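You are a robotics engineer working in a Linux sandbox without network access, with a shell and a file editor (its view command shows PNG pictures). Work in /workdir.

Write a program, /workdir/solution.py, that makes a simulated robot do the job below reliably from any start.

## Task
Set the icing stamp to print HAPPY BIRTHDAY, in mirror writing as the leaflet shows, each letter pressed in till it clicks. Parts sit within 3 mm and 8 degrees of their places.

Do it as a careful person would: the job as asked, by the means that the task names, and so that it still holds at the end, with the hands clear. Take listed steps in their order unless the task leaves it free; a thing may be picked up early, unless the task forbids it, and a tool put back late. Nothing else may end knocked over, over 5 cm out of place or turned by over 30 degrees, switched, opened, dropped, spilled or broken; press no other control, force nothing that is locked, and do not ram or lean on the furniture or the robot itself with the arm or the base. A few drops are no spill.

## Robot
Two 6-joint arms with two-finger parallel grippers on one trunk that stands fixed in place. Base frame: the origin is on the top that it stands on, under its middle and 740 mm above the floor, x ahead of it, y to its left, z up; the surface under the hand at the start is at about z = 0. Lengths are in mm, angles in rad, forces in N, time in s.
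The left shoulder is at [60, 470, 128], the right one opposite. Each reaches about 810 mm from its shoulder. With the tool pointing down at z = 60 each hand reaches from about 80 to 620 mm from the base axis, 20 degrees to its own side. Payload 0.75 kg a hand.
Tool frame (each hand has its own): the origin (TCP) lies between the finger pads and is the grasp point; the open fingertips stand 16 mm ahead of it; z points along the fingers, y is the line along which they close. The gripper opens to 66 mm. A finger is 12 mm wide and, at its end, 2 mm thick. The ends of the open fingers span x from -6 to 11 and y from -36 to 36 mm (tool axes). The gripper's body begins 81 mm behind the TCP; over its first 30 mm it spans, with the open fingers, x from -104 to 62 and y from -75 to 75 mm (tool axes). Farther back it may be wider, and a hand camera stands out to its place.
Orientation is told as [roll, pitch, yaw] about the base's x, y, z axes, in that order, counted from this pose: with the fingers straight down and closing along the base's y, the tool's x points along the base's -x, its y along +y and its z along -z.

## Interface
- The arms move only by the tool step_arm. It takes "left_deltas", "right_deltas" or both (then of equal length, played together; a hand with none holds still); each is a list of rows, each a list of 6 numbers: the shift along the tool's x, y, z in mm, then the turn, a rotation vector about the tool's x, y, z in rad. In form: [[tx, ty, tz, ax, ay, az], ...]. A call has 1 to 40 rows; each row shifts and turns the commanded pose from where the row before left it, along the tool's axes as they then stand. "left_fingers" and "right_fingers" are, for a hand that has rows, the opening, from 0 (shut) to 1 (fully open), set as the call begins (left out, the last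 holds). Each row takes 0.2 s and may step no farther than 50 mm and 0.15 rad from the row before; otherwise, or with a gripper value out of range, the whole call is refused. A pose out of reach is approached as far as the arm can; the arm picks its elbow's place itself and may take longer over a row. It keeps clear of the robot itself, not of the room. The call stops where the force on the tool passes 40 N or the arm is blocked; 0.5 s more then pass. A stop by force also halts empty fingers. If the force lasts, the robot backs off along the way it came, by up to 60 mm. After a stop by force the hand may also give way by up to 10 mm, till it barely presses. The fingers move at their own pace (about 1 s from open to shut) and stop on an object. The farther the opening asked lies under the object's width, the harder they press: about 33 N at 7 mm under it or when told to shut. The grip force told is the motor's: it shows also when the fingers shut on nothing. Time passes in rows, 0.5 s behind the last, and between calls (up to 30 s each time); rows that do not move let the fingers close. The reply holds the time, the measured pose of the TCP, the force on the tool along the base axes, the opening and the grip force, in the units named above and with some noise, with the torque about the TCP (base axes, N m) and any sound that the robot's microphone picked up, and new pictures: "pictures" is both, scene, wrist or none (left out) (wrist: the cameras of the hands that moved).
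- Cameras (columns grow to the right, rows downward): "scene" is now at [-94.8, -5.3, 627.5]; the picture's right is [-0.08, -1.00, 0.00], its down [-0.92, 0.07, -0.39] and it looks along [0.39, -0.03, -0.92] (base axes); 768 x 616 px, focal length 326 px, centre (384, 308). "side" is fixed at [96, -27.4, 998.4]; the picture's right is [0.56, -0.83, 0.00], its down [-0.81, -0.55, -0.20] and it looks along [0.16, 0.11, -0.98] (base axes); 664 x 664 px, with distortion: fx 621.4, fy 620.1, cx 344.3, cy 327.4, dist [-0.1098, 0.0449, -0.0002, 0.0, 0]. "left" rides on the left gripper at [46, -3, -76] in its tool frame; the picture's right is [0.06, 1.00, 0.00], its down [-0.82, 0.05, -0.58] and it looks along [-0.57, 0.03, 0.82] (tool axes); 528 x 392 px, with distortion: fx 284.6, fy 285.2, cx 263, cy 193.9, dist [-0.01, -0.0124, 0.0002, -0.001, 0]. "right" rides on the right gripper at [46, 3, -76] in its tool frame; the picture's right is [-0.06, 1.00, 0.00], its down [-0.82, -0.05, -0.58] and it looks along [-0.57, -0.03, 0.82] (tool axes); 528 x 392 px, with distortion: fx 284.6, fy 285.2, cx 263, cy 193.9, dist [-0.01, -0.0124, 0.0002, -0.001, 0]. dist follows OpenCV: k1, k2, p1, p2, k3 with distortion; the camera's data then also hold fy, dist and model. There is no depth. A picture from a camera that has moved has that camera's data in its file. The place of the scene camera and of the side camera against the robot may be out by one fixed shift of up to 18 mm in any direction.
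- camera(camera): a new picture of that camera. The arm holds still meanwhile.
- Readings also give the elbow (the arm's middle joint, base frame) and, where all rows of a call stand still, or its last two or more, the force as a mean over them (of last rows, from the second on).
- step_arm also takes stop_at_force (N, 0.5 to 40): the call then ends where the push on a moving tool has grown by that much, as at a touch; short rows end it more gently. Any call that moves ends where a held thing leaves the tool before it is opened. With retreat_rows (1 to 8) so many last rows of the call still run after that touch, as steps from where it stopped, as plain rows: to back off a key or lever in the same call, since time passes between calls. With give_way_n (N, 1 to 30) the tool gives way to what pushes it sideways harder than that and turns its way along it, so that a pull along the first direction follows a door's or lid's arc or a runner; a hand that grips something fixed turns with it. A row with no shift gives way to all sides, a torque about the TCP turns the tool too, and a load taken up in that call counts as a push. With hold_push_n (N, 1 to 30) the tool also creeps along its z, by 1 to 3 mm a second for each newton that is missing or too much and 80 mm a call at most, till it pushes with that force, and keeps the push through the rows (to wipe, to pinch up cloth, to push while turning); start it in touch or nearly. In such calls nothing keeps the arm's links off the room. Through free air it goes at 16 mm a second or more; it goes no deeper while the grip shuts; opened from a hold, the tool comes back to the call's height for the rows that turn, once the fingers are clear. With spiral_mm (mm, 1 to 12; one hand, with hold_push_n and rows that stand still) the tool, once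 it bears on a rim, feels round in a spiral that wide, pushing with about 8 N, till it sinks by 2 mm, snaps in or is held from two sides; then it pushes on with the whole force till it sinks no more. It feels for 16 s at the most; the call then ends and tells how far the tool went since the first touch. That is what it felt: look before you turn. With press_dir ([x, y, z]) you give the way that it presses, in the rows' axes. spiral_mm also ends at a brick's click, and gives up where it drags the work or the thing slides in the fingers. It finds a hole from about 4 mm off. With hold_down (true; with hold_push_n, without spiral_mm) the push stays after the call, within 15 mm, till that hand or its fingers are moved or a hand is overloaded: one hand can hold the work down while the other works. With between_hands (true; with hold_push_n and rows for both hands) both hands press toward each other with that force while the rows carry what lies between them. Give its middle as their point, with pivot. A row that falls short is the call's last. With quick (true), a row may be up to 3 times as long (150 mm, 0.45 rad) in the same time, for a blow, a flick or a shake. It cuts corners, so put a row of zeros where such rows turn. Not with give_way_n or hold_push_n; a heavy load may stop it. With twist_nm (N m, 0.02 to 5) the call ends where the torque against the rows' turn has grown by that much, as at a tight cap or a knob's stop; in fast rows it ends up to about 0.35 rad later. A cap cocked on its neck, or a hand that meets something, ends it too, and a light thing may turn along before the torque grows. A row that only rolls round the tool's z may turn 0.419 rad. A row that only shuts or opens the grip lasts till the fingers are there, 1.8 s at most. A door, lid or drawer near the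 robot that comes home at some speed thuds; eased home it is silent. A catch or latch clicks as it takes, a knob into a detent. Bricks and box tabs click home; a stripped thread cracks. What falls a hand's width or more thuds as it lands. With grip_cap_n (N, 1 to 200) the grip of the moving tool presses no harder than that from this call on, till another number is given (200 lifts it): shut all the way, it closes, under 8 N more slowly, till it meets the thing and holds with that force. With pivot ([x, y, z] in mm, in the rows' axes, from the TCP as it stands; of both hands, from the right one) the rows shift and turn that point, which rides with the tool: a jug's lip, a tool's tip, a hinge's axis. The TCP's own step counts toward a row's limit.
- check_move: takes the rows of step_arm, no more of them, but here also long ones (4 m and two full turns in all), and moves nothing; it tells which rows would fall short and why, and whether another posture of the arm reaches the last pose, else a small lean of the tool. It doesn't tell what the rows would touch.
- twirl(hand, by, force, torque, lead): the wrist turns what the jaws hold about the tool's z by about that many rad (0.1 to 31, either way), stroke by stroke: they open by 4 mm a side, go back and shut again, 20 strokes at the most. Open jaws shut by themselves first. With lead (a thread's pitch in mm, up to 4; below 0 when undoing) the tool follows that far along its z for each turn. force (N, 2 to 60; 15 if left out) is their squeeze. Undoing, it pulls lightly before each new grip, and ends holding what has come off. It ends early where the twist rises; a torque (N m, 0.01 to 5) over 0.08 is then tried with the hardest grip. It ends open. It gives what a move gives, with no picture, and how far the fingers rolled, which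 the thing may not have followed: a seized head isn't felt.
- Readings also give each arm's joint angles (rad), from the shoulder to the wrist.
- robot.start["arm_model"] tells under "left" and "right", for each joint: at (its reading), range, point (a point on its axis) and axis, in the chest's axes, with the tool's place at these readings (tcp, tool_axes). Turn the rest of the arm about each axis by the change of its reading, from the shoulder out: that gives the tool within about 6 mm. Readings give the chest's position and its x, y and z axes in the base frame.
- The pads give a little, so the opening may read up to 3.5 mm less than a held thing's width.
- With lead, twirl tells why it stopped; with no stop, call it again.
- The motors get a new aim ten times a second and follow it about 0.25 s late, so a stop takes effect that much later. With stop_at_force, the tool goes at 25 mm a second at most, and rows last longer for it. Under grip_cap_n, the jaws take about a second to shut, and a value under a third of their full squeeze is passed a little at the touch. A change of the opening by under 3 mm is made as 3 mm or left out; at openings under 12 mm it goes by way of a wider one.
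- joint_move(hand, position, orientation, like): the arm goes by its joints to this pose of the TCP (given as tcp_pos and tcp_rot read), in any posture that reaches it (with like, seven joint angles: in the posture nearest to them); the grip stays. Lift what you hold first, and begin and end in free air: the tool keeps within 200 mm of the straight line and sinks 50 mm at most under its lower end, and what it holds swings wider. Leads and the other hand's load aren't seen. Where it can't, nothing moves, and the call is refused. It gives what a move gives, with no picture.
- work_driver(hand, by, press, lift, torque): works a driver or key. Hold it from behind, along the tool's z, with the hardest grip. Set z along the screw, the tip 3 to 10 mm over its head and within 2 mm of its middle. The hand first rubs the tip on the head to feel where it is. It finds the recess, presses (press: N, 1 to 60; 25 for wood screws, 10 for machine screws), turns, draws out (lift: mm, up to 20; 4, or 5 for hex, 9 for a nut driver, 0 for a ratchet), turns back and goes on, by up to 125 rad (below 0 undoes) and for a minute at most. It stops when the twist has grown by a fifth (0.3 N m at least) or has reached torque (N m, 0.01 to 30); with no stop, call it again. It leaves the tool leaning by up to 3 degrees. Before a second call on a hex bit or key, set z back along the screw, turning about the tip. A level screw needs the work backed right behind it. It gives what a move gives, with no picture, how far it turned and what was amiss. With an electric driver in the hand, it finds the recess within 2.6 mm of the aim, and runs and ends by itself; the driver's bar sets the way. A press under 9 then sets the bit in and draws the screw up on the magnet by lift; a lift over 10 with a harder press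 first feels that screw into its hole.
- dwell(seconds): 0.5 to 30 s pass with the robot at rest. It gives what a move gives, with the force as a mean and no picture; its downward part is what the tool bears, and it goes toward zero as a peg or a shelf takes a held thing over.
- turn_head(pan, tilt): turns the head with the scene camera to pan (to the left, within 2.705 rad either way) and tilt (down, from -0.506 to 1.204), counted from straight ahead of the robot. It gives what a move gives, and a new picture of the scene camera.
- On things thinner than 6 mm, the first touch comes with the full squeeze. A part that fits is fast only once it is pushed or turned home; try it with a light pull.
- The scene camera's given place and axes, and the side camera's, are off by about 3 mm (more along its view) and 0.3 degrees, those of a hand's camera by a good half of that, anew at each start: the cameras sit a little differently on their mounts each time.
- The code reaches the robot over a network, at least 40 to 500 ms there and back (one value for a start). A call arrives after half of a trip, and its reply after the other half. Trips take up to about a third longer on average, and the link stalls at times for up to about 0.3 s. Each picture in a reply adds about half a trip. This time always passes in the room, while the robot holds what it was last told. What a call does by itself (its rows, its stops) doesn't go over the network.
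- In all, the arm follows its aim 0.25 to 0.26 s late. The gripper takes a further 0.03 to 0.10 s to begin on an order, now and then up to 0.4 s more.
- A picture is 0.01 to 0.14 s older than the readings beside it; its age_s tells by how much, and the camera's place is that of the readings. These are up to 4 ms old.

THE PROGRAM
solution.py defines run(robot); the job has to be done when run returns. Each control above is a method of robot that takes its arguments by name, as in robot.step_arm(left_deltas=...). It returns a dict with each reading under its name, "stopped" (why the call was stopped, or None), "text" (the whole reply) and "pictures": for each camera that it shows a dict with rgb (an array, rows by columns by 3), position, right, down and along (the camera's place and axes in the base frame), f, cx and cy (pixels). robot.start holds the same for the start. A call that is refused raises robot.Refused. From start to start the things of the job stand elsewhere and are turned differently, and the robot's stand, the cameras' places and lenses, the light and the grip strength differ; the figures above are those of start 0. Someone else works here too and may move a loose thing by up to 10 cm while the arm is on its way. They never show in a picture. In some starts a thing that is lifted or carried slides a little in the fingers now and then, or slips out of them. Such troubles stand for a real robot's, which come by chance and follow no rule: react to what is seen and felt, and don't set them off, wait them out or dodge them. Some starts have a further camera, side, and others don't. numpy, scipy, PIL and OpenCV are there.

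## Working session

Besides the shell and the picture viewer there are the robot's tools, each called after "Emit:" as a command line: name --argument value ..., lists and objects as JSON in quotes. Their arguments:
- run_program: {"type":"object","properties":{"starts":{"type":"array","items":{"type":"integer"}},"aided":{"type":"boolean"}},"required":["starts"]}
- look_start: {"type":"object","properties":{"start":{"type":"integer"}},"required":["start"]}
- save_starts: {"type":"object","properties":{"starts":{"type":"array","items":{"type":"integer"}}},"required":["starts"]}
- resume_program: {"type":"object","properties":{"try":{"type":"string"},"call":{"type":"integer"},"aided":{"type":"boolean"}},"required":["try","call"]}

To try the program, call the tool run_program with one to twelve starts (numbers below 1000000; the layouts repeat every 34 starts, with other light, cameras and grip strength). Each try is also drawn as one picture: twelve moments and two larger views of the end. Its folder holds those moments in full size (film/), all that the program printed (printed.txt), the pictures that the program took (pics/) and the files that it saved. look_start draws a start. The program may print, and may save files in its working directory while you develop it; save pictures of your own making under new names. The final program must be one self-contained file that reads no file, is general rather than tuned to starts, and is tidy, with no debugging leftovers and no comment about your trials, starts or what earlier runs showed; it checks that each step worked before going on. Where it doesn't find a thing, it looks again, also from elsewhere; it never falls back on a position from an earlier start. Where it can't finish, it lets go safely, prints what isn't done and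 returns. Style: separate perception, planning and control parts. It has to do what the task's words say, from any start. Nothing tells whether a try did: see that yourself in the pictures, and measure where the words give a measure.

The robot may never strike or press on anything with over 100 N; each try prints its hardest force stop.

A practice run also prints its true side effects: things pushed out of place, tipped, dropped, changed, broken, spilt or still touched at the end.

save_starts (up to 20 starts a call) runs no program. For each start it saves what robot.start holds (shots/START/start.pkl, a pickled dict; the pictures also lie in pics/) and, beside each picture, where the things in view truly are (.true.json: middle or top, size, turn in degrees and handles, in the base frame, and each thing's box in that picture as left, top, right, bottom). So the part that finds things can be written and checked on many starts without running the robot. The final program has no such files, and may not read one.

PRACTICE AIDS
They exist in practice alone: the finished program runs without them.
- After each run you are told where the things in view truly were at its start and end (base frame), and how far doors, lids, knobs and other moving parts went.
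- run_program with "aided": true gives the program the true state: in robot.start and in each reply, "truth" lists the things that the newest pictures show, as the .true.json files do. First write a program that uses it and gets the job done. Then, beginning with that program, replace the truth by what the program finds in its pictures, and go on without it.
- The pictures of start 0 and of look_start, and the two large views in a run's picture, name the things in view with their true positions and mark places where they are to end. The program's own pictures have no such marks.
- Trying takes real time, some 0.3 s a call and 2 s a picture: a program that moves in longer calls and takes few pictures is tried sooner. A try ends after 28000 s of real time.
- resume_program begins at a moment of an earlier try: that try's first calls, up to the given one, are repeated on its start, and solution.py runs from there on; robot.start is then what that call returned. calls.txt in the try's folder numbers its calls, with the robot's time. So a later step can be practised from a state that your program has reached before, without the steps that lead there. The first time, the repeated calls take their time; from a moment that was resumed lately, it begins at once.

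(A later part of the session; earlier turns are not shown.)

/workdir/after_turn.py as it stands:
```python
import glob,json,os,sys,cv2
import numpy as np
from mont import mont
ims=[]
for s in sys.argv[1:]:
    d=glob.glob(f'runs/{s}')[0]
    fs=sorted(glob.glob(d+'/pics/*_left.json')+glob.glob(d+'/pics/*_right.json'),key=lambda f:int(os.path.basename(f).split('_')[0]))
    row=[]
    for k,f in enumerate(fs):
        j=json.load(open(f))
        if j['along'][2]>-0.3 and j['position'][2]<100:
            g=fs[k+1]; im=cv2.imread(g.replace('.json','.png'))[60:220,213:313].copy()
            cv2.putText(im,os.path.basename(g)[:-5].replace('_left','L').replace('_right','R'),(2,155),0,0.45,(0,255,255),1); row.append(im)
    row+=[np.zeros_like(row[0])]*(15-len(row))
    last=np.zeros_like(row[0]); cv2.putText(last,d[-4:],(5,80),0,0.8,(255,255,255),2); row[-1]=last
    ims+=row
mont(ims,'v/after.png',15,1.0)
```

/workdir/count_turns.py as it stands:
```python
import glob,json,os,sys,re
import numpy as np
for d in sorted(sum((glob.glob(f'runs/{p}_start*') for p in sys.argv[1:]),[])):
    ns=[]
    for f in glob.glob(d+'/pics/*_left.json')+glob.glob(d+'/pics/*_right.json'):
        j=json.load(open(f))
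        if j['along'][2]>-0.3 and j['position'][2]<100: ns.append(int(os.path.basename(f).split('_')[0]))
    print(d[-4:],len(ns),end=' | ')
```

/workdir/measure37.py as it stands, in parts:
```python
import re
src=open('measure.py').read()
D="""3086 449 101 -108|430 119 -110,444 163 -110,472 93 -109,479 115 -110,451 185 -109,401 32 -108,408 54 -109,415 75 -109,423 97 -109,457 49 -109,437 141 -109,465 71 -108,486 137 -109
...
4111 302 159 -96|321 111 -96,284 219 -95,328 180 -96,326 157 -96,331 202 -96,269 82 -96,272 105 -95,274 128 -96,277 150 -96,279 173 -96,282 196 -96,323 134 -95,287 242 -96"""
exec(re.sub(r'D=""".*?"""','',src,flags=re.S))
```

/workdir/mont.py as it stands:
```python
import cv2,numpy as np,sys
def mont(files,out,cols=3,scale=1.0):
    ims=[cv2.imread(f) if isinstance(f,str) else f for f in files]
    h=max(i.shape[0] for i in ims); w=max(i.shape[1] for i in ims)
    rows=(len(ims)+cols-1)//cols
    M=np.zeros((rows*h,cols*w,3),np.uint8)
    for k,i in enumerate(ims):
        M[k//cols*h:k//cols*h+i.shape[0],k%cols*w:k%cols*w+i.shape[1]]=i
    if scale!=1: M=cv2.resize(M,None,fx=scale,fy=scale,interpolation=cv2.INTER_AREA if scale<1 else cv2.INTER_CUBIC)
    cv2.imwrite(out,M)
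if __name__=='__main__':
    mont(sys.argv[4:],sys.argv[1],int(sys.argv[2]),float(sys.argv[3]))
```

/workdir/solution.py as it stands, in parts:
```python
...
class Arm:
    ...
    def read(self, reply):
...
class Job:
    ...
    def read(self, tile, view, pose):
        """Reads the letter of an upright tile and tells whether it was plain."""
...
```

View /workdir/v/a.png

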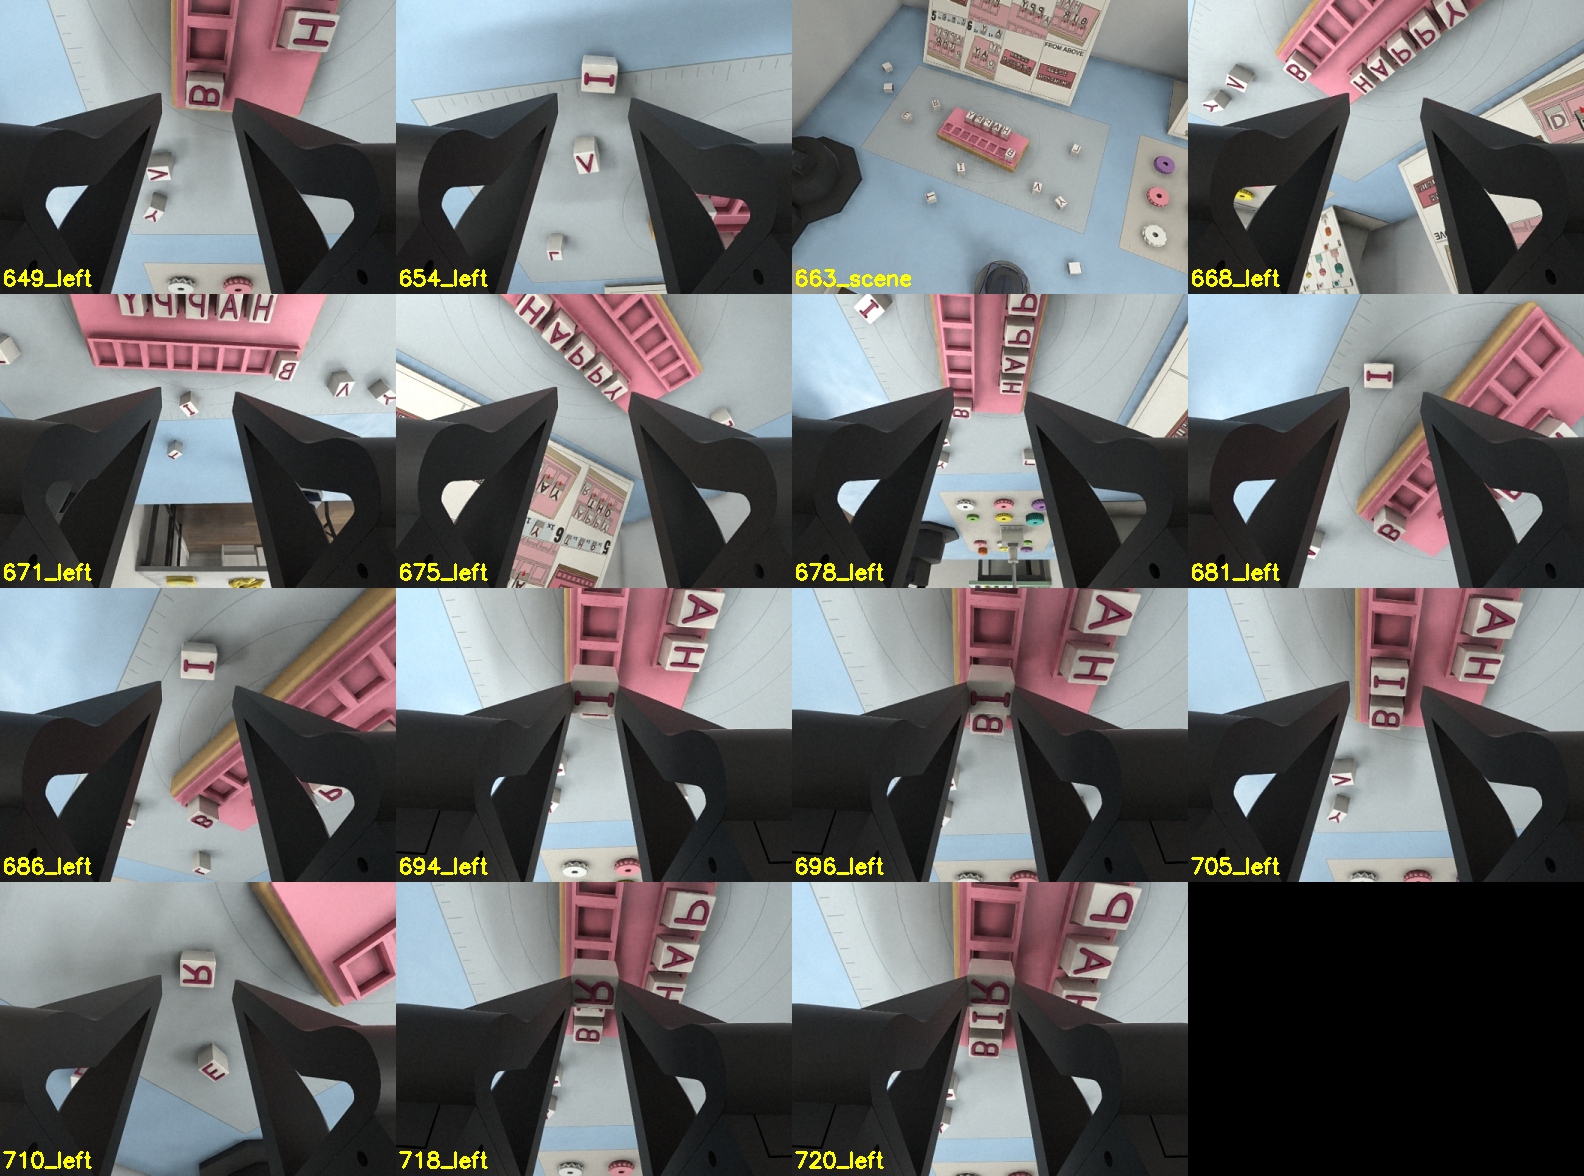

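View /workdir/v/b.png

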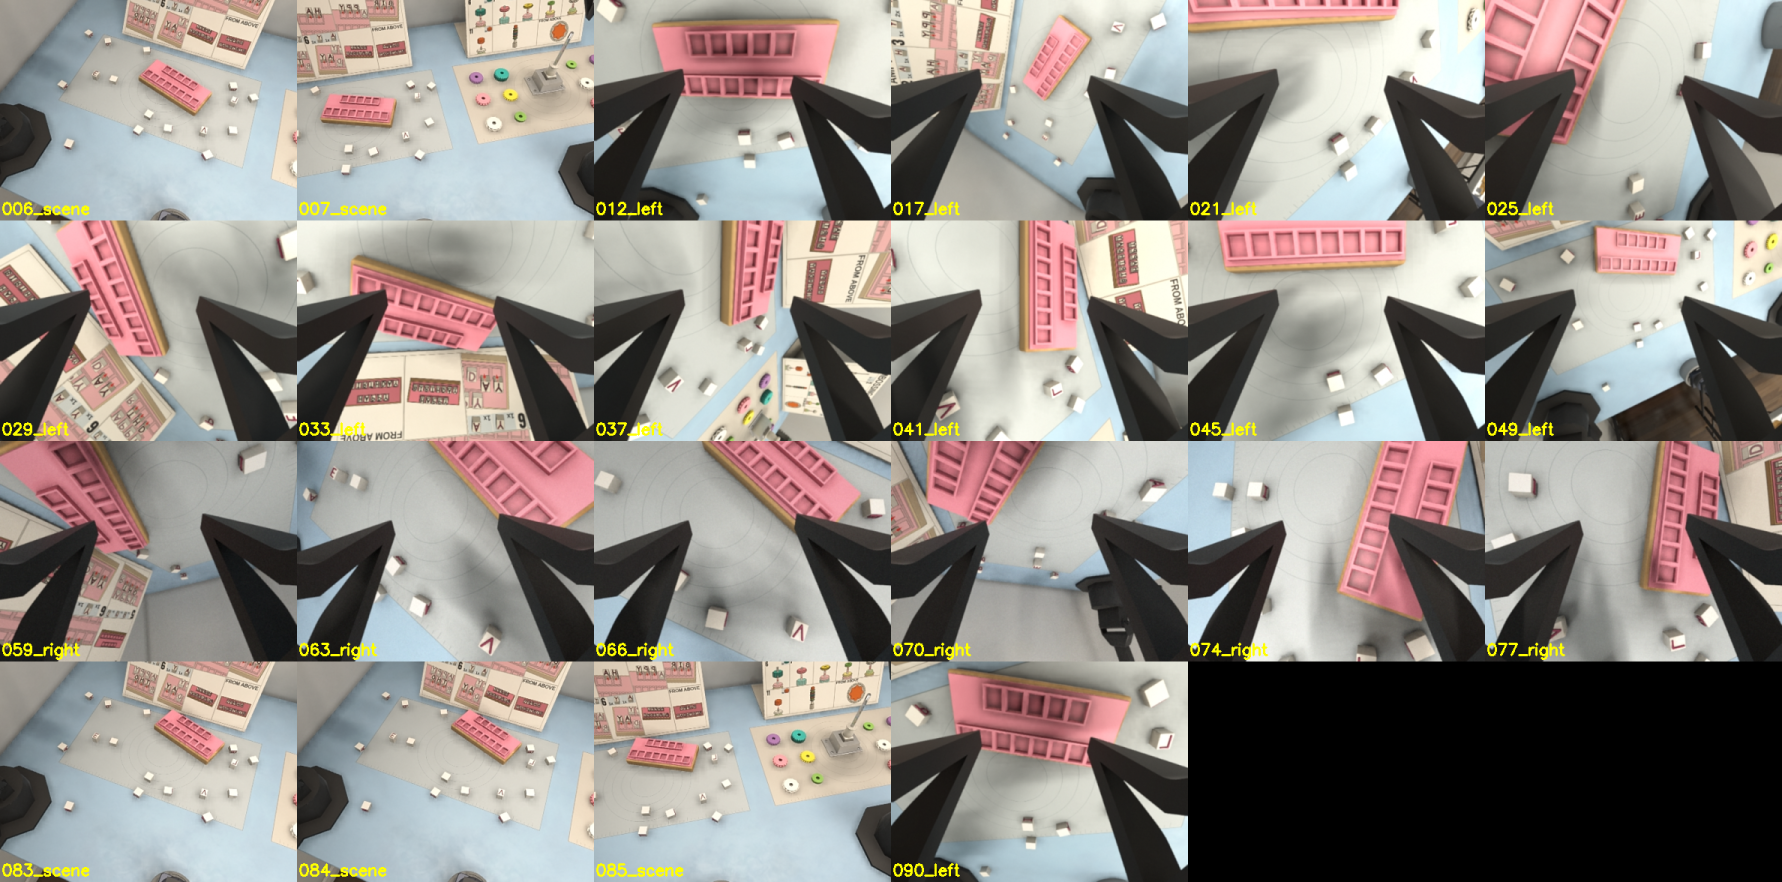

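Emit:
run_program --starts '[5100,5102,5105,5108,5111,5114,5117,5120,5123,5129,5132,5133]'

```text
start 5100: the program ran to its end; ended at 1479 s after 927 calls; force stops 0; side effects: none; picture: runs/038_start5100/film.png
truly, at the start (base frame, mm): icing stamp middle [315.0, 150.0, 17.0], turned -90.0 degrees; h-letter tile middle [422.0, 138.0, 8.0], turned -113.0 degrees; a-letter tile middle [238.0, 196.0, 8.0], turned -21.0 degrees; p-letter tile middle [227.0, 133.0, 8.0], turned -55.0 degrees; p-letter tile middle [140.0, 167.0, 8.0], turned 77.0 degrees; y-letter tile middle [401.0, -169.0, 8.0], turned -96.0 degrees; b-letter tile middle [235.0, -96.0, 8.0], turned -127.0 degrees; i-letter tile middle [107.0, -17.0, 8.0], turned 27.0 degrees; r-letter tile middle [277.0, 312.0, 8.0], turned 118.0 degrees; t-letter tile middle [151.0, 88.0, 8.0], turned -27.0 degrees; h-letter tile middle [301.0, -135.0, 8.0], turned -53.0 degrees; d-letter tile middle [410.0, 313.0, 8.0], turned -9.0 degrees; a-letter tile middle [447.0, 240.0, 8.0], turned 75.0 degrees; y-letter tile middle [441.0, -31.0, 8.0], turned 18.0 degrees; v-letter tile middle [227.0, 0.0, 11.0], turned 93.0 degrees; l-letter tile middle [354.0, -54.0, 11.0], turned -97.0 degrees
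truly, at the end (base frame, mm): icing stamp middle [314.0, 154.0, 17.0], turned -91.0 degrees; h-letter tile middle [337.0, 108.0, 37.0], turned -91.0 degrees; a-letter tile middle [337.0, 131.0, 37.0], turned -91.0 degrees; p-letter tile middle [338.0, 154.0, 37.0], turned -91.0 degrees; p-letter tile middle [338.0, 177.0, 37.0], turned -91.0 degrees; y-letter tile middle [291.0, 235.0, 37.0], turned -90.0 degrees; b-letter tile middle [289.0, 74.0, 37.0], turned -91.0 degrees; i-letter tile middle [289.0, 97.0, 37.0], turned -90.0 degrees; r-letter tile middle [289.0, 120.0, 37.0], turned -91.0 degrees; t-letter tile middle [290.0, 143.0, 37.0], turned -91.0 degrees; h-letter tile middle [290.0, 166.0, 37.0], turned -91.0 degrees; d-letter tile middle [290.0, 189.0, 37.0], turned -91.0 degrees; a-letter tile middle [290.0, 212.0, 37.0], turned -90.0 degrees; y-letter tile middle [338.0, 200.0, 37.0], turned -92.0 degrees; roller handle middle [335.0, -460.0, 103.0], turned -90.0 degrees; e-letter tile middle [288.0, 354.0, 11.0], turned 85.0 degrees
Setback: a tile is not where it was.
Setback: no tile is to be made out at [174. 104.].
Done: every letter of HAPPY BIRTHDAY has clicked into its socket.

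start 5102: the program ran to its end; ended at 1471 s after 863 calls; force stops 0; side effects: none; picture: runs/038_start5102/film.png
truly, at the start (base frame, mm): icing stamp middle [327.0, 183.0, 17.0], turned -102.0 degrees; h-letter tile middle [168.0, 162.0, 8.0], turned -12.0 degrees; a-letter tile middle [134.0, 101.0, 8.0], turned 92.0 degrees; p-letter tile middle [378.0, 25.0, 8.0], turned -26.0 degrees; p-letter tile middle [412.0, 326.0, 8.0], turned -77.0 degrees; y-letter tile middle [256.0, -109.0, 8.0], turned 32.0 degrees; b-letter tile middle [395.0, -119.0, 8.0], turned 93.0 degrees; i-letter tile middle [185.0, -65.0, 8.0], turned 173.0 degrees; r-letter tile middle [227.0, 162.0, 8.0], turned -162.0 degrees; t-letter tile middle [535.0, 404.0, 8.0], turned 80.0 degrees; h-letter tile middle [453.0, 59.0, 8.0], turned -62.0 degrees; d-letter tile middle [447.0, 146.0, 8.0], turned -131.0 degrees; a-letter tile middle [203.0, 60.0, 8.0], turned 88.0 degrees; y-letter tile middle [287.0, -34.0, 8.0], turned -90.0 degrees; v-letter tile middle [227.0, 0.0, 11.0], turned 93.0 degrees; l-letter tile middle [354.0, -54.0, 11.0], turned -97.0 degrees
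truly, at the end (base frame, mm): icing stamp middle [325.0, 184.0, 17.0], turned -102.0 degrees; h-letter tile middle [339.0, 134.0, 37.0], turned -101.0 degrees; a-letter tile middle [313.0, 245.0, 37.0], turned -102.0 degrees; p-letter tile middle [348.0, 179.0, 37.0], turned -101.0 degrees; p-letter tile middle [353.0, 202.0, 37.0], turned -101.0 degrees; y-letter tile middle [317.0, 268.0, 37.0], turned -103.0 degrees; b-letter tile middle [285.0, 110.0, 37.0], turned -102.0 degrees; i-letter tile middle [290.0, 133.0, 37.0], turned -101.0 degrees; r-letter tile middle [294.0, 155.0, 37.0], turned -102.0 degrees; t-letter tile middle [299.0, 178.0, 37.0], turned -102.0 degrees; h-letter tile middle [304.0, 200.0, 37.0], turned -101.0 degrees; d-letter tile middle [308.0, 223.0, 37.0], turned -101.0 degrees; a-letter tile middle [344.0, 157.0, 37.0], turned -102.0 degrees; y-letter tile middle [358.0, 225.0, 37.0], turned -102.0 degrees; roller handle middle [335.0, -460.0, 103.0], turned -90.0 degrees; e-letter tile middle [288.0, 354.0, 11.0], turned 85.0 degrees
Done: every letter of HAPPY BIRTHDAY has clicked into its socket.

start 5105: the program ran to its end; ended at 1558 s after 872 calls; force stops 0; side effects: none; picture: runs/038_start5105/film.png
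truly, at the start (base frame, mm): icing stamp middle [358.0, 165.0, 17.0], turned -97.0 degrees; h-letter tile middle [469.0, 189.0, 8.0], turned -92.0 degrees; a-letter tile middle [314.0, 410.0, 8.0], turned 176.0 degrees; p-letter tile middle [463.0, 114.0, 8.0], turned 12.0 degrees; p-letter tile middle [145.0, 114.0, 8.0], turned -54.0 degrees; y-letter tile middle [329.0, 300.0, 8.0], turned -147.0 degrees; b-letter tile middle [220.0, 69.0, 8.0], turned -114.0 degrees; i-letter tile middle [133.0, 0.0, 8.0], turned 106.0 degrees; r-letter tile middle [409.0, 357.0, 8.0], turned 170.0 degrees; t-letter tile middle [165.0, 333.0, 8.0], turned 104.0 degrees; h-letter tile middle [196.0, 139.0, 8.0], turned 68.0 degrees; d-letter tile middle [488.0, 430.0, 8.0], turned -49.0 degrees; a-letter tile middle [218.0, 253.0, 8.0], turned 119.0 degrees; y-letter tile middle [244.0, 165.0, 8.0], turned -107.0 degrees; roller handle middle [385.0, -460.0, 103.0], turned -90.0 degrees; zigzag ring middle [356.0, -588.0, 5.0], turned 90.0 degrees
truly, at the end (base frame, mm): icing stamp middle [358.0, 167.0, 17.0], turned -97.0 degrees; h-letter tile middle [376.0, 119.0, 37.0], turned -98.0 degrees; a-letter tile middle [341.0, 228.0, 37.0], turned -98.0 degrees; p-letter tile middle [381.0, 164.0, 37.0], turned -99.0 degrees; p-letter tile middle [384.0, 187.0, 37.0], turned -97.0 degrees; y-letter tile middle [387.0, 210.0, 37.0], turned -97.0 degrees; b-letter tile middle [324.0, 91.0, 37.0], turned -98.0 degrees; i-letter tile middle [327.0, 113.0, 37.0], turned -98.0 degrees; r-letter tile middle [329.0, 136.0, 37.0], turned -97.0 degrees; t-letter tile middle [332.0, 159.0, 37.0], turned -97.0 degrees; h-letter tile middle [335.0, 182.0, 37.0], turned -97.0 degrees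; d-letter tile middle [338.0, 205.0, 37.0], turned -97.0 degrees; a-letter tile middle [379.0, 142.0, 37.0], turned -98.0 degrees; y-letter tile middle [344.0, 250.0, 37.0], turned -98.0 degrees; roller handle middle [385.0, -460.0, 103.0], turned -90.0 degrees; e-letter tile middle [338.0, 354.0, 11.0], turned 85.0 degrees
Done: every letter of HAPPY BIRTHDAY has clicked into its socket.

start 5108: the program ran to its end; ended at 1438 s after 930 calls; force stops 0; side effects: none; picture: runs/038_start5108/film.png
truly, at the start (base frame, mm): icing stamp middle [250.0, 181.0, 17.0], turned -96.0 degrees; h-letter tile middle [370.0, 2.0, 8.0], turned -109.0 degrees; a-letter tile middle [380.0, 147.0, 8.0], turned 140.0 degrees; p-letter tile middle [216.0, -154.0, 8.0], turned -96.0 degrees; p-letter tile middle [364.0, 462.0, 8.0], turned 130.0 degrees; y-letter tile middle [294.0, 29.0, 8.0], turned -86.0 degrees; b-letter tile middle [241.0, -7.0, 8.0], turned -120.0 degrees; i-letter tile middle [132.0, -17.0, 8.0], turned -158.0 degrees; r-letter tile middle [67.0, 180.0, 8.0], turned -111.0 degrees; t-letter tile middle [244.0, 481.0, 8.0], turned -130.0 degrees; h-letter tile middle [163.0, 82.0, 8.0], turned 158.0 degrees; d-letter tile middle [76.0, 233.0, 8.0], turned 141.0 degrees; a-letter tile middle [163.0, 159.0, 8.0], turned -52.0 degrees; y-letter tile middle [235.0, 48.0, 8.0], turned -155.0 degrees; leaflet middle [539.0, -460.0, 133.0], turned -90.0 degrees; roller handle middle [285.0, -460.0, 103.0], turned -90.0 degrees
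truly, at the end (base frame, mm): icing stamp middle [249.0, 180.0, 17.0], turned -95.0 degrees; h-letter tile middle [226.0, 194.0, 37.0], turned -95.0 degrees; a-letter tile middle [230.0, 240.0, 37.0], turned -95.0 degrees; p-letter tile middle [275.0, 201.0, 37.0], turned -95.0 degrees; p-letter tile middle [273.0, 178.0, 37.0], turned -95.0 degrees; y-letter tile middle [232.0, 263.0, 37.0], turned -94.0 degrees; b-letter tile middle [217.0, 102.0, 37.0], turned -94.0 degrees; i-letter tile middle [219.0, 125.0, 37.0], turned -95.0 degrees; r-letter tile middle [222.0, 148.0, 37.0], turned -95.0 degrees; t-letter tile middle [224.0, 171.0, 37.0], turned -95.0 degrees; h-letter tile middle [268.0, 132.0, 37.0], turned -94.0 degrees; d-letter tile middle [228.0, 217.0, 37.0], turned -95.0 degrees; a-letter tile middle [270.0, 155.0, 37.0], turned -94.0 degrees; y-letter tile middle [277.0, 224.0, 37.0], turned -95.0 degrees; roller handle middle [285.0, -460.0, 103.0], turned -90.0 degrees; fluted ring middle [342.0, -334.0, 10.0], turned -122.0 degrees
Done: every letter of HAPPY BIRTHDAY has clicked into its socket.

start 5111: the program ran to its end; ended at 1830 s after 1024 calls; force stops 0; side effects: none; picture: runs/038_start5111/film.png
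truly, at the start (base frame, mm): icing stamp middle [312.0, 183.0, 17.0], turned -89.0 degrees; h-letter tile middle [408.0, 334.0, 8.0], turned -52.0 degrees; a-letter tile middle [162.0, 20.0, 8.0], turned 89.0 degrees; p-letter tile middle [160.0, -38.0, 8.0], turned -49.0 degrees; p-letter tile middle [177.0, 198.0, 8.0], turned 10.0 degrees; y-letter tile middle [102.0, -5.0, 8.0], turned 77.0 degrees; b-letter tile middle [300.0, -1.0, 8.0], turned -136.0 degrees; i-letter tile middle [454.0, 155.0, 8.0], turned 4.0 degrees; r-letter tile middle [131.0, 247.0, 8.0], turned 51.0 degrees; t-letter tile middle [454.0, 306.0, 8.0], turned 139.0 degrees; h-letter tile middle [391.0, 41.0, 8.0], turned 153.0 degrees; d-letter tile middle [418.0, 468.0, 8.0], turned 98.0 degrees; a-letter tile middle [219.0, 135.0, 8.0], turned -112.0 degrees; y-letter tile middle [398.0, 226.0, 8.0], turned -128.0 degrees; roller handle middle [335.0, -460.0, 103.0], turned -90.0 degrees; leaflet middle [589.0, -460.0, 133.0], turned -90.0 degrees
truly, at the end (base frame, mm): icing stamp middle [311.0, 184.0, 17.0], turned -90.0 degrees; h-letter tile middle [287.0, 196.0, 37.0], turned -90.0 degrees; a-letter tile middle [286.0, 242.0, 37.0], turned -89.0 degrees; p-letter tile middle [335.0, 208.0, 37.0], turned -91.0 degrees; p-letter tile middle [335.0, 185.0, 37.0], turned -90.0 degrees; y-letter tile middle [286.0, 265.0, 37.0], turned -89.0 degrees; b-letter tile middle [287.0, 104.0, 37.0], turned -90.0 degrees; i-letter tile middle [287.0, 127.0, 37.0], turned -89.0 degrees; r-letter tile middle [287.0, 150.0, 37.0], turned -90.0 degrees; t-letter tile middle [287.0, 173.0, 37.0], turned -91.0 degrees; h-letter tile middle [335.0, 139.0, 37.0], turned -89.0 degrees;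 d-letter tile middle [286.0, 219.0, 37.0], turned -89.0 degrees; a-letter tile middle [335.0, 162.0, 37.0], turned -90.0 degrees; y-letter tile middle [334.0, 231.0, 37.0], turned -89.0 degrees; roller handle middle [335.0, -460.0, 103.0], turned -90.0 degrees; e-letter tile middle [288.0, 354.0, 11.0], turned 85.0 degrees
Setback: the fingers have not closed on the tile alone.
Setback: no tile is to be made out at [154.   0.].
Done: every letter of HAPPY BIRTHDAY has clicked into its socket.

start 5114: the program ran to its end; ended at 1462 s after 919 calls; force stops 0; side effects: none; picture: runs/038_start5114/film.png
truly, at the start (base frame, mm): icing stamp middle [238.0, 131.0, 17.0], turned 25.0 degrees; h-letter tile middle [229.0, 449.0, 8.0], turned 54.0 degrees; a-letter tile middle [425.0, 223.0, 8.0], turned 42.0 degrees; p-letter tile middle [414.0, 33.0, 8.0], turned -69.0 degrees; p-letter tile middle [117.0, 322.0, 8.0], turned -98.0 degrees; y-letter tile middle [185.0, -44.0, 8.0], turned -4.0 degrees; b-letter tile middle [388.0, -116.0, 8.0], turned 60.0 degrees; i-letter tile middle [321.0, 13.0, 8.0], turned 85.0 degrees; r-letter tile middle [378.0, 317.0, 8.0], turned 44.0 degrees; t-letter tile middle [295.0, 496.0, 8.0], turned -12.0 degrees; h-letter tile middle [92.0, 79.0, 8.0], turned -89.0 degrees; d-letter tile middle [384.0, 177.0, 8.0], turned -162.0 degrees; a-letter tile middle [377.0, 372.0, 8.0], turned -54.0 degrees; y-letter tile middle [413.0, 275.0, 8.0], turned 114.0 degrees; roller handle middle [335.0, -460.0, 103.0], turned -90.0 degrees; leaflet middle [589.0, -460.0, 133.0], turned -90.0 degrees
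truly, at the end (base frame, mm): icing stamp middle [237.0, 132.0, 17.0], turned 26.0 degrees; h-letter tile middle [237.0, 106.0, 37.0], turned 26.0 degrees; a-letter tile middle [247.0, 164.0, 37.0], turned 26.0 degrees; p-letter tile middle [226.0, 154.0, 37.0], turned 26.0 degrees; p-letter tile middle [206.0, 144.0, 37.0], turned 26.0 degrees; y-letter tile middle [185.0, 134.0, 37.0], turned 26.0 degrees; b-letter tile middle [320.0, 146.0, 37.0], turned 26.0 degrees; i-letter tile middle [299.0, 136.0, 37.0], turned 27.0 degrees; r-letter tile middle [278.0, 126.0, 37.0], turned 26.0 degrees; t-letter tile middle [258.0, 116.0, 37.0], turned 26.0 degrees; h-letter tile middle [268.0, 174.0, 37.0], turned 26.0 degrees; d-letter tile middle [216.0, 96.0, 37.0], turned 26.0 degrees; a-letter tile middle [196.0, 86.0, 37.0], turned 26.0 degrees; y-letter tile middle [175.0, 75.0, 37.0], turned 26.0 degrees; roller handle middle [335.0, -460.0, 103.0], turned -90.0 degrees; e-letter tile middle [288.0, 354.0, 11.0], turned 85.0 degrees
Setback: the fingers have not closed on the tile alone.
Done: every letter of HAPPY BIRTHDAY has clicked into its socket.

start 5117: the program ran to its end; ended at 1391 s after 829 calls; force stops 0; side effects: none; picture: runs/038_start5117/film.png
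truly, at the start (base frame, mm): icing stamp middle [173.0, 124.0, 17.0], turned -139.0 degrees; h-letter tile middle [103.0, 312.0, 8.0], turned -38.0 degrees; a-letter tile middle [384.0, 182.0, 8.0], turned -47.0 degrees; p-letter tile middle [348.0, 134.0, 8.0], turned -3.0 degrees; p-letter tile middle [336.0, 437.0, 8.0], turned 109.0 degrees; y-letter tile middle [330.0, 5.0, 8.0], turned 132.0 degrees; b-letter tile middle [367.0, 50.0, 8.0], turned 27.0 degrees; i-letter tile middle [105.0, -19.0, 8.0], turned -97.0 degrees; r-letter tile middle [188.0, 472.0, 8.0], turned -148.0 degrees; t-letter tile middle [193.0, 311.0, 8.0], turned -105.0 degrees; h-letter tile middle [336.0, 212.0, 8.0], turned 56.0 degrees; d-letter tile middle [189.0, 256.0, 8.0], turned 98.0 degrees; a-letter tile middle [348.0, 343.0, 8.0], turned -44.0 degrees; y-letter tile middle [431.0, 181.0, 8.0], turned 51.0 degrees; roller handle middle [335.0, -460.0, 103.0], turned -90.0 degrees; leaflet middle [589.0, -460.0, 133.0], turned -90.0 degrees
truly, at the end (base frame, mm): icing stamp middle [172.0, 130.0, 17.0], turned -139.0 degrees; h-letter tile middle [165.0, 155.0, 37.0], turned -140.0 degrees; a-letter tile middle [170.0, 97.0, 37.0], turned -139.0 degrees; p-letter tile middle [188.0, 112.0, 37.0], turned -139.0 degrees; p-letter tile middle [205.0, 127.0, 37.0], turned -139.0 degrees; y-letter tile middle [222.0, 142.0, 37.0], turned -140.0 degrees; b-letter tile middle [95.0, 95.0, 37.0], turned -140.0 degrees; i-letter tile middle [113.0, 110.0, 37.0], turned -140.0 degrees; r-letter tile middle [130.0, 125.0, 37.0], turned -139.0 degrees; t-letter tile middle [148.0, 140.0, 37.0], turned -140.0 degrees; h-letter tile middle [153.0, 82.0, 37.0], turned -140.0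 degrees; d-letter tile middle [182.0, 171.0, 37.0], turned -139.0 degrees; a-letter tile middle [200.0, 186.0, 37.0], turned -140.0 degrees; y-letter tile middle [217.0, 201.0, 37.0], turned -140.0 degrees; roller handle middle [335.0, -460.0, 103.0], turned -90.0 degrees; e-letter tile middle [288.0, 354.0, 11.0], turned 85.0 degrees
Done: every letter of HAPPY BIRTHDAY has clicked into its socket.

start 5120: the program ran to its end; ended at 1408 s after 963 calls; force stops 0; side effects: none; picture: runs/038_start5120/film.png
truly, at the start (base frame, mm): icing stamp middle [317.0, 143.0, 17.0], turned -94.0 degrees; h-letter tile middle [194.0, 182.0, 8.0], turned 41.0 degrees; a-letter tile middle [432.0, 124.0, 8.0], turned 24.0 degrees; p-letter tile middle [407.0, 181.0, 8.0], turned 53.0 degrees; p-letter tile middle [126.0, 317.0, 8.0], turned -36.0 degrees; y-letter tile middle [217.0, -52.0, 8.0], turned -130.0 degrees; b-letter tile middle [106.0, 126.0, 8.0], turned -72.0 degrees; i-letter tile middle [285.0, 3.0, 8.0], turned 120.0 degrees; r-letter tile middle [359.0, 389.0, 8.0], turned 70.0 degrees; t-letter tile middle [147.0, 207.0, 8.0], turned 108.0 degrees; h-letter tile middle [462.0, -97.0, 8.0], turned 130.0 degrees; d-letter tile middle [209.0, 291.0, 8.0], turned -50.0 degrees; a-letter tile middle [255.0, 287.0, 8.0], turned -9.0 degrees; y-letter tile middle [239.0, -125.0, 8.0], turned -25.0 degrees; roller handle middle [335.0, -460.0, 103.0], turned -90.0 degrees; leaflet middle [589.0, -460.0, 133.0], turned -90.0 degrees
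truly, at the end (base frame, mm): icing stamp middle [314.0, 147.0, 17.0], turned -93.0 degrees; h-letter tile middle [335.0, 99.0, 37.0], turned -93.0 degrees; a-letter tile middle [336.0, 122.0, 37.0], turned -93.0 degrees; p-letter tile middle [338.0, 145.0, 37.0], turned -94.0 degrees; p-letter tile middle [339.0, 168.0, 37.0], turned -93.0 degrees; y-letter tile middle [340.0, 191.0, 37.0], turned -93.0 degrees; b-letter tile middle [285.0, 68.0, 37.0], turned -93.0 degrees; i-letter tile middle [287.0, 91.0, 37.0], turned -94.0 degrees; r-letter tile middle [288.0, 114.0, 37.0], turned -93.0 degrees; t-letter tile middle [289.0, 137.0, 37.0], turned -93.0 degrees; h-letter tile middle [290.0, 159.0, 37.0], turned -92.0 degrees; d-letter tile middle [292.0, 182.0, 37.0], turned -93.0 degrees; a-letter tile middle [293.0, 205.0, 37.0], turned -94.0 degrees; y-letter tile middle [294.0, 228.0, 37.0], turned -94.0 degrees; roller handle middle [335.0, -460.0, 103.0], turned -90.0 degrees; e-letter tile middle [288.0, 354.0, 11.0], turned 85.0 degrees
Done: every letter of HAPPY BIRTHDAY has clicked into its socket.

start 5123: the program ran to its end; ended at 1532 s after 905 calls; force stops 0; side effects: none; picture: runs/038_start5123/film.png
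truly, at the start (base frame, mm): icing stamp middle [301.0, 201.0, 17.0], turned -180.0 degrees; h-letter tile middle [349.0, 101.0, 8.0], turned -74.0 degrees; a-letter tile middle [273.0, 21.0, 8.0], turned -174.0 degrees; p-letter tile middle [319.0, -6.0, 8.0], turned 92.0 degrees; p-letter tile middle [392.0, 295.0, 8.0], turned -14.0 degrees; y-letter tile middle [285.0, 102.0, 8.0], turned -58.0 degrees; b-letter tile middle [370.0, 35.0, 8.0], turned -149.0 degrees; i-letter tile middle [453.0, 118.0, 8.0], turned -72.0 degrees; r-letter tile middle [107.0, 226.0, 8.0], turned 61.0 degrees; t-letter tile middle [352.0, 437.0, 8.0], turned 123.0 degrees; h-letter tile middle [450.0, -26.0, 8.0], turned 91.0 degrees; d-letter tile middle [253.0, 490.0, 8.0], turned 145.0 degrees; a-letter tile middle [393.0, 447.0, 8.0], turned 94.0 degrees; y-letter tile middle [217.0, 70.0, 8.0], turned 68.0 degrees; roller handle middle [335.0, -460.0, 103.0], turned -90.0 degrees; leaflet middle [589.0, -460.0, 133.0], turned -90.0 degrees
truly, at the end (base frame, mm): icing stamp middle [299.0, 202.0, 17.0], turned 180.0 degrees; h-letter tile middle [253.0, 178.0, 37.0], turned 179.0 degrees; a-letter tile middle [276.0, 178.0, 37.0], turned 179.0 degrees; p-letter tile middle [322.0, 178.0, 37.0], turned 179.0 degrees; p-letter tile middle [299.0, 178.0, 37.0], turned -179.0 degrees; y-letter tile middle [379.0, 226.0, 37.0], turned -180.0 degrees; b-letter tile middle [218.0, 226.0, 37.0], turned -180.0 degrees; i-letter tile middle [241.0, 226.0, 37.0], turned -180.0 degrees; r-letter tile middle [264.0, 226.0, 37.0], turned -180.0 degrees; t-letter tile middle [287.0, 226.0, 37.0], turned -180.0 degrees; h-letter tile middle [310.0, 226.0, 37.0], turned 179.0 degrees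; d-letter tile middle [333.0, 226.0, 37.0], turned -180.0 degrees; a-letter tile middle [356.0, 226.0, 37.0], turned -179.0 degrees; y-letter tile middle [345.0, 178.0, 37.0], turned 180.0 degrees; roller handle middle [335.0, -460.0, 103.0], turned -90.0 degrees; e-letter tile middle [288.0, 354.0, 11.0], turned 85.0 degrees
Done: every letter of HAPPY BIRTHDAY has clicked into its socket.

start 5129: the program ran to its end; ended at 1363 s after 907 calls; force stops 0; side effects: none; picture: runs/038_start5129/film.png
truly, at the start (base frame, mm): icing stamp middle [231.0, 137.0, 17.0], turned 8.0 degrees; h-letter tile middle [441.0, 238.0, 8.0], turned 30.0 degrees; a-letter tile middle [359.0, 454.0, 8.0], turned -83.0 degrees; p-letter tile middle [396.0, 32.0, 8.0], turned -164.0 degrees; p-letter tile middle [386.0, 140.0, 8.0], turned 86.0 degrees; y-letter tile middle [433.0, -148.0, 8.0], turned -56.0 degrees; b-letter tile middle [197.0, -41.0, 8.0], turned 168.0 degrees; i-letter tile middle [329.0, 249.0, 8.0], turned 135.0 degrees; r-letter tile middle [422.0, 370.0, 8.0], turned -154.0 degrees; t-letter tile middle [349.0, 388.0, 8.0], turned -99.0 degrees; h-letter tile middle [380.0, 277.0, 8.0], turned 103.0 degrees; d-letter tile middle [192.0, 288.0, 8.0], turned -90.0 degrees; a-letter tile middle [376.0, 222.0, 8.0], turned -138.0 degrees; y-letter tile middle [70.0, 136.0, 8.0], turned -155.0 degrees; roller handle middle [335.0, -460.0, 103.0], turned -90.0 degrees; leaflet middle [589.0, -460.0, 133.0], turned -90.0 degrees
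truly, at the end (base frame, mm): icing stamp middle [227.0, 140.0, 17.0], turned 9.0 degrees; h-letter tile middle [220.0, 115.0, 37.0], turned 10.0 degrees; a-letter tile middle [174.0, 107.0, 37.0], turned 10.0 degrees; p-letter tile middle [223.0, 164.0, 37.0], turned 10.0 degrees; p-letter tile middle [201.0, 160.0, 37.0], turned 10.0 degrees; y-letter tile middle [152.0, 104.0, 37.0], turned 9.0 degrees; b-letter tile middle [311.0, 130.0, 37.0], turned 10.0 degrees; i-letter tile middle [288.0, 126.0, 37.0], turned 9.0 degrees; r-letter tile middle [265.0, 122.0, 37.0], turned 10.0 degrees; t-letter tile middle [243.0, 119.0, 37.0], turned 10.0 degrees; h-letter tile middle [269.0, 172.0, 37.0], turned 10.0 degrees; d-letter tile middle [197.0, 111.0, 37.0], turned 10.0 degrees; a-letter tile middle [246.0, 168.0, 37.0], turned 10.0 degrees; y-letter tile middle [178.0, 157.0, 37.0], turned 9.0 degrees; roller handle middle [335.0, -460.0, 103.0], turned -90.0 degrees; e-letter tile middle [288.0, 354.0, 11.0], turned 85.0 degrees
Setback: no tile is to be made out at [395.  33.].
Done: every letter of HAPPY BIRTHDAY has clicked into its socket.

start 5132: the program ran to its end; ended at 1458 s after 894 calls; force stops 0; side effects: none; picture: runs/038_start5132/film.png
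truly, at the start (base frame, mm): icing stamp middle [315.0, 150.0, 17.0], turned -90.0 degrees; h-letter tile middle [210.0, 219.0, 8.0], turned 131.0 degrees; a-letter tile middle [123.0, 113.0, 8.0], turned 34.0 degrees; p-letter tile middle [174.0, -142.0, 8.0], turned -137.0 degrees; p-letter tile middle [490.0, 432.0, 8.0], turned 97.0 degrees; y-letter tile middle [314.0, 12.0, 8.0], turned -155.0 degrees; b-letter tile middle [410.0, 125.0, 8.0], turned -139.0 degrees; i-letter tile middle [225.0, 311.0, 8.0], turned 136.0 degrees; r-letter tile middle [370.0, 369.0, 8.0], turned 30.0 degrees; t-letter tile middle [404.0, 36.0, 8.0], turned -129.0 degrees; h-letter tile middle [260.0, -111.0, 8.0], turned 94.0 degrees; d-letter tile middle [112.0, 324.0, 8.0], turned 21.0 degrees; a-letter tile middle [229.0, 419.0, 8.0], turned -51.0 degrees; y-letter tile middle [440.0, 218.0, 8.0], turned -14.0 degrees; roller handle middle [335.0, -460.0, 103.0], turned -90.0 degrees; leaflet middle [589.0, -460.0, 133.0], turned -90.0 degrees
truly, at the end (base frame, mm): icing stamp middle [314.0, 152.0, 17.0], turned -90.0 degrees; h-letter tile middle [338.0, 105.0, 37.0], turned -90.0 degrees; a-letter tile middle [338.0, 128.0, 37.0], turned -90.0 degrees; p-letter tile middle [338.0, 151.0, 37.0], turned -90.0 degrees; p-letter tile middle [338.0, 174.0, 37.0], turned -90.0 degrees; y-letter tile middle [338.0, 197.0, 37.0], turned -90.0 degrees; b-letter tile middle [290.0, 71.0, 37.0], turned -90.0 degrees; i-letter tile middle [290.0, 94.0, 37.0], turned -90.0 degrees; r-letter tile middle [290.0, 117.0, 37.0], turned -90.0 degrees; t-letter tile middle [290.0, 140.0, 37.0], turned -91.0 degrees; h-letter tile middle [290.0, 163.0, 37.0], turned -90.0 degrees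; d-letter tile middle [290.0, 186.0, 37.0], turned -90.0 degrees; a-letter tile middle [290.0, 209.0, 37.0], turned -90.0 degrees; y-letter tile middle [290.0, 232.0, 37.0], turned -90.0 degrees; roller handle middle [335.0, -460.0, 103.0], turned -90.0 degrees; e-letter tile middle [288.0, 354.0, 11.0], turned 85.0 degrees
Done: every letter of HAPPY BIRTHDAY has clicked into its socket.

start 5133: the program ran to its end; ended at 1539 s after 983 calls; force stops 0; side effects: none; picture: runs/038_start5133/film.png
truly, at the start (base frame, mm): icing stamp middle [397.0, 220.0, 17.0], turned 10.0 degrees; h-letter tile middle [247.0, 252.0, 8.0], turned -64.0 degrees; a-letter tile middle [317.0, 91.0, 8.0], turned 140.0 degrees; p-letter tile middle [268.0, -33.0, 8.0], turned -101.0 degrees; p-letter tile middle [268.0, 359.0, 8.0], turned 104.0 degrees; y-letter tile middle [167.0, 288.0, 8.0], turned 122.0 degrees; b-letter tile middle [447.0, 76.0, 8.0], turned -55.0 degrees; i-letter tile middle [251.0, 147.0, 8.0], turned -25.0 degrees; r-letter tile middle [322.0, 351.0, 8.0], turned -90.0 degrees; t-letter tile middle [435.0, 387.0, 8.0], turned 31.0 degrees; h-letter tile middle [507.0, 49.0, 8.0], turned -155.0 degrees; d-letter tile middle [361.0, 483.0, 8.0], turned -1.0 degrees; a-letter tile middle [323.0, -45.0, 8.0], turned 45.0 degrees; y-letter tile middle [407.0, 33.0, 8.0], turned -170.0 degrees; v-letter tile middle [277.0, 50.0, 11.0], turned 93.0 degrees; l-letter tile middle [404.0, -4.0, 11.0], turned -97.0 degrees
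truly, at the end (base frame, mm): icing stamp middle [393.0, 221.0, 17.0], turned 10.0 degrees; h-letter tile middle [434.0, 253.0, 37.0], turned 11.0 degrees; a-letter tile middle [411.0, 249.0, 37.0], turned 11.0 degrees; p-letter tile middle [366.0, 240.0, 37.0], turned 11.0 degrees; p-letter tile middle [388.0, 245.0, 37.0], turned 11.0 degrees; y-letter tile middle [318.0, 183.0, 37.0], turned 11.0 degrees; b-letter tile middle [476.0, 212.0, 37.0], turned 11.0 degrees; i-letter tile middle [454.0, 208.0, 37.0], turned 11.0 degrees; r-letter tile middle [431.0, 204.0, 37.0], turned 11.0 degrees; t-letter tile middle [408.0, 200.0, 37.0], turned 10.0 degrees; h-letter tile middle [386.0, 195.0, 37.0], turned 12.0 degrees; d-letter tile middle [363.0, 191.0, 37.0], turned 11.0 degrees; a-letter tile middle [341.0, 187.0, 37.0], turned 11.0 degrees; y-letter tile middle [343.0, 236.0, 37.0], turned 11.0 degrees; roller handle middle [385.0, -410.0, 103.0], turned -90.0 degrees; e-letter tile middle [338.0, 404.0, 11.0], turned 85.0 degrees
Setback: no tile is to be made out at [321. 163.].
Setback: no tile is to be made out at [321. 162.].
Setback: no tile is to be made out at [324. 163.].
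Setback: no tile is to be made out at [531. 268.].
Done: every letter of HAPPY BIRTHDAY has clicked into its socket.
```

```bash
cd /workdir && cat > measure38.py <<'E'
import re
src=open('measure.py').read()
D="""5100 314 154 -91|337 108 -91,337 131 -91,338 154 -91,338 177 -91,291 235 -90,289 74 -91,289 97 -90,289 120 -91,290 143 -91,290 166 -91,290 189 -91,290 212 -90,338 200 -92
5102 325 184 -102|339 134 -101,313 245 -102,348 179 -101,353 202 -101,317 268 -103,285 110 -102,290 133 -101,294 155 -102,299 178 -102,304 200 -101,308 223 -101,344 157 -102,358 225 -102
5105 358 167 -97|376 119 -98,341 228 -98,381 164 -99,384 187 -97,387 210 -97,324 91 -98,327 113 -98,329 136 -97,332 159 -97,335 182 -97,338 205 -97,379 142 -98,344 250 -98
5108 249 180 -95|226 194 -95,230 240 -95,275 201 -95,273 178 -95,232 263 -94,217 102 -94,219 125 -95,222 148 -95,224 171 -95,268 132 -94,228 217 -95,270 155 -94,277 224 -95
5111 311 184 -90|287 196 -90,286 242 -89,335 208 -91,335 185 -90,286 265 -89,287 104 -90,287 127 -89,287 150 -90,287 173 -91,335 139 -89,286 219 -89,335 162 -90,334 231 -89
5114 237 132 26|237 106 26,247 164 26,226 154 26,206 144 26,185 134 26,320 146 26,299 136 27,278 126 26,258 116 26,268 174 26,216 96 26,196 86 26,175 75 26
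5117 172 130 -139|165 155 -140,170 97 -139,188 112 -139,205 127 -139,222 142 -140,95 95 -140,113 110 -140,130 125 -139,148 140 -140,153 82 -140,182 171 -139,200 186 -140,217 201 -140
5120 314 147 -93|335 99 -93,336 122 -93,338 145 -94,339 168 -93,340 191 -93,285 68 -93,287 91 -94,288 114 -93,289 137 -93,290 159 -92,292 182 -93,293 205 -94,294 228 -94
5123 299 202 180|253 178 179,276 178 179,322 178 179,299 178 -179,379 226 -180,218 226 -180,241 226 -180,264 226 -180,287 226 -180,310 226 179,333 226 -180,356 226 -179,345 178 180
5129 227 140 9|220 115 10,174 107 10,223 164 10,201 160 10,152 104 9,311 130 10,288 126 9,265 122 10,243 119 10,269 172 10,197 111 10,246 168 10,178 157 9
5132 314 152 -90|338 105 -90,338 128 -90,338 151 -90,338 174 -90,338 197 -90,290 71 -90,290 94 -90,290 117 -90,290 140 -91,290 163 -90,290 186 -90,290 209 -90,290 232 -90
5133 393 221 10|434 253 11,411 249 11,366 240 11,388 245 11,318 183 11,476 212 11,454 208 11,431 204 11,408 200 10,386 195 12,363 191 11,341 187 11,343 236 11"""
exec(re.sub(r'D=""".*?"""','',src,flags=re.S))
E
python measure38.py; python count_turns.py 038; echo; python after_turn.py $(ls runs | grep ^038); md5sum solution.py runs/038_start5133/solution.py; grep -nE "open\(|pickle|truth|imwrite|TODO|debug" solution.py
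```

```text
5100 worst 1.0 mm 1 deg
5102 worst 1.3 mm 1 deg
5105 worst 1.0 mm 2 deg
5108 worst 1.1 mm 1 deg
5111 worst 1.4 mm 1 deg
5114 worst 0.9 mm 1 deg
5117 worst 0.7 mm 1 deg
5120 worst 1.1 mm 1 deg
5123 worst 0.5 mm 1 deg
5129 worst 1.3 mm 1 deg
5132 worst 1.0 mm 1 deg
5133 worst 0.9 mm 2 deg
5100 13 | 5102 13 | 5105 13 | 5108 13 | 5111 15 | 5114 13 | 5117 13 | 5120 14 | 5123 13 | 5129 13 | 5132 13 | 5133 13 | 
25c7b40049f511af067f18d3b1442562  solution.py
25c7b40049f511af067f18d3b1442562  runs/038_start5133/solution.py
```

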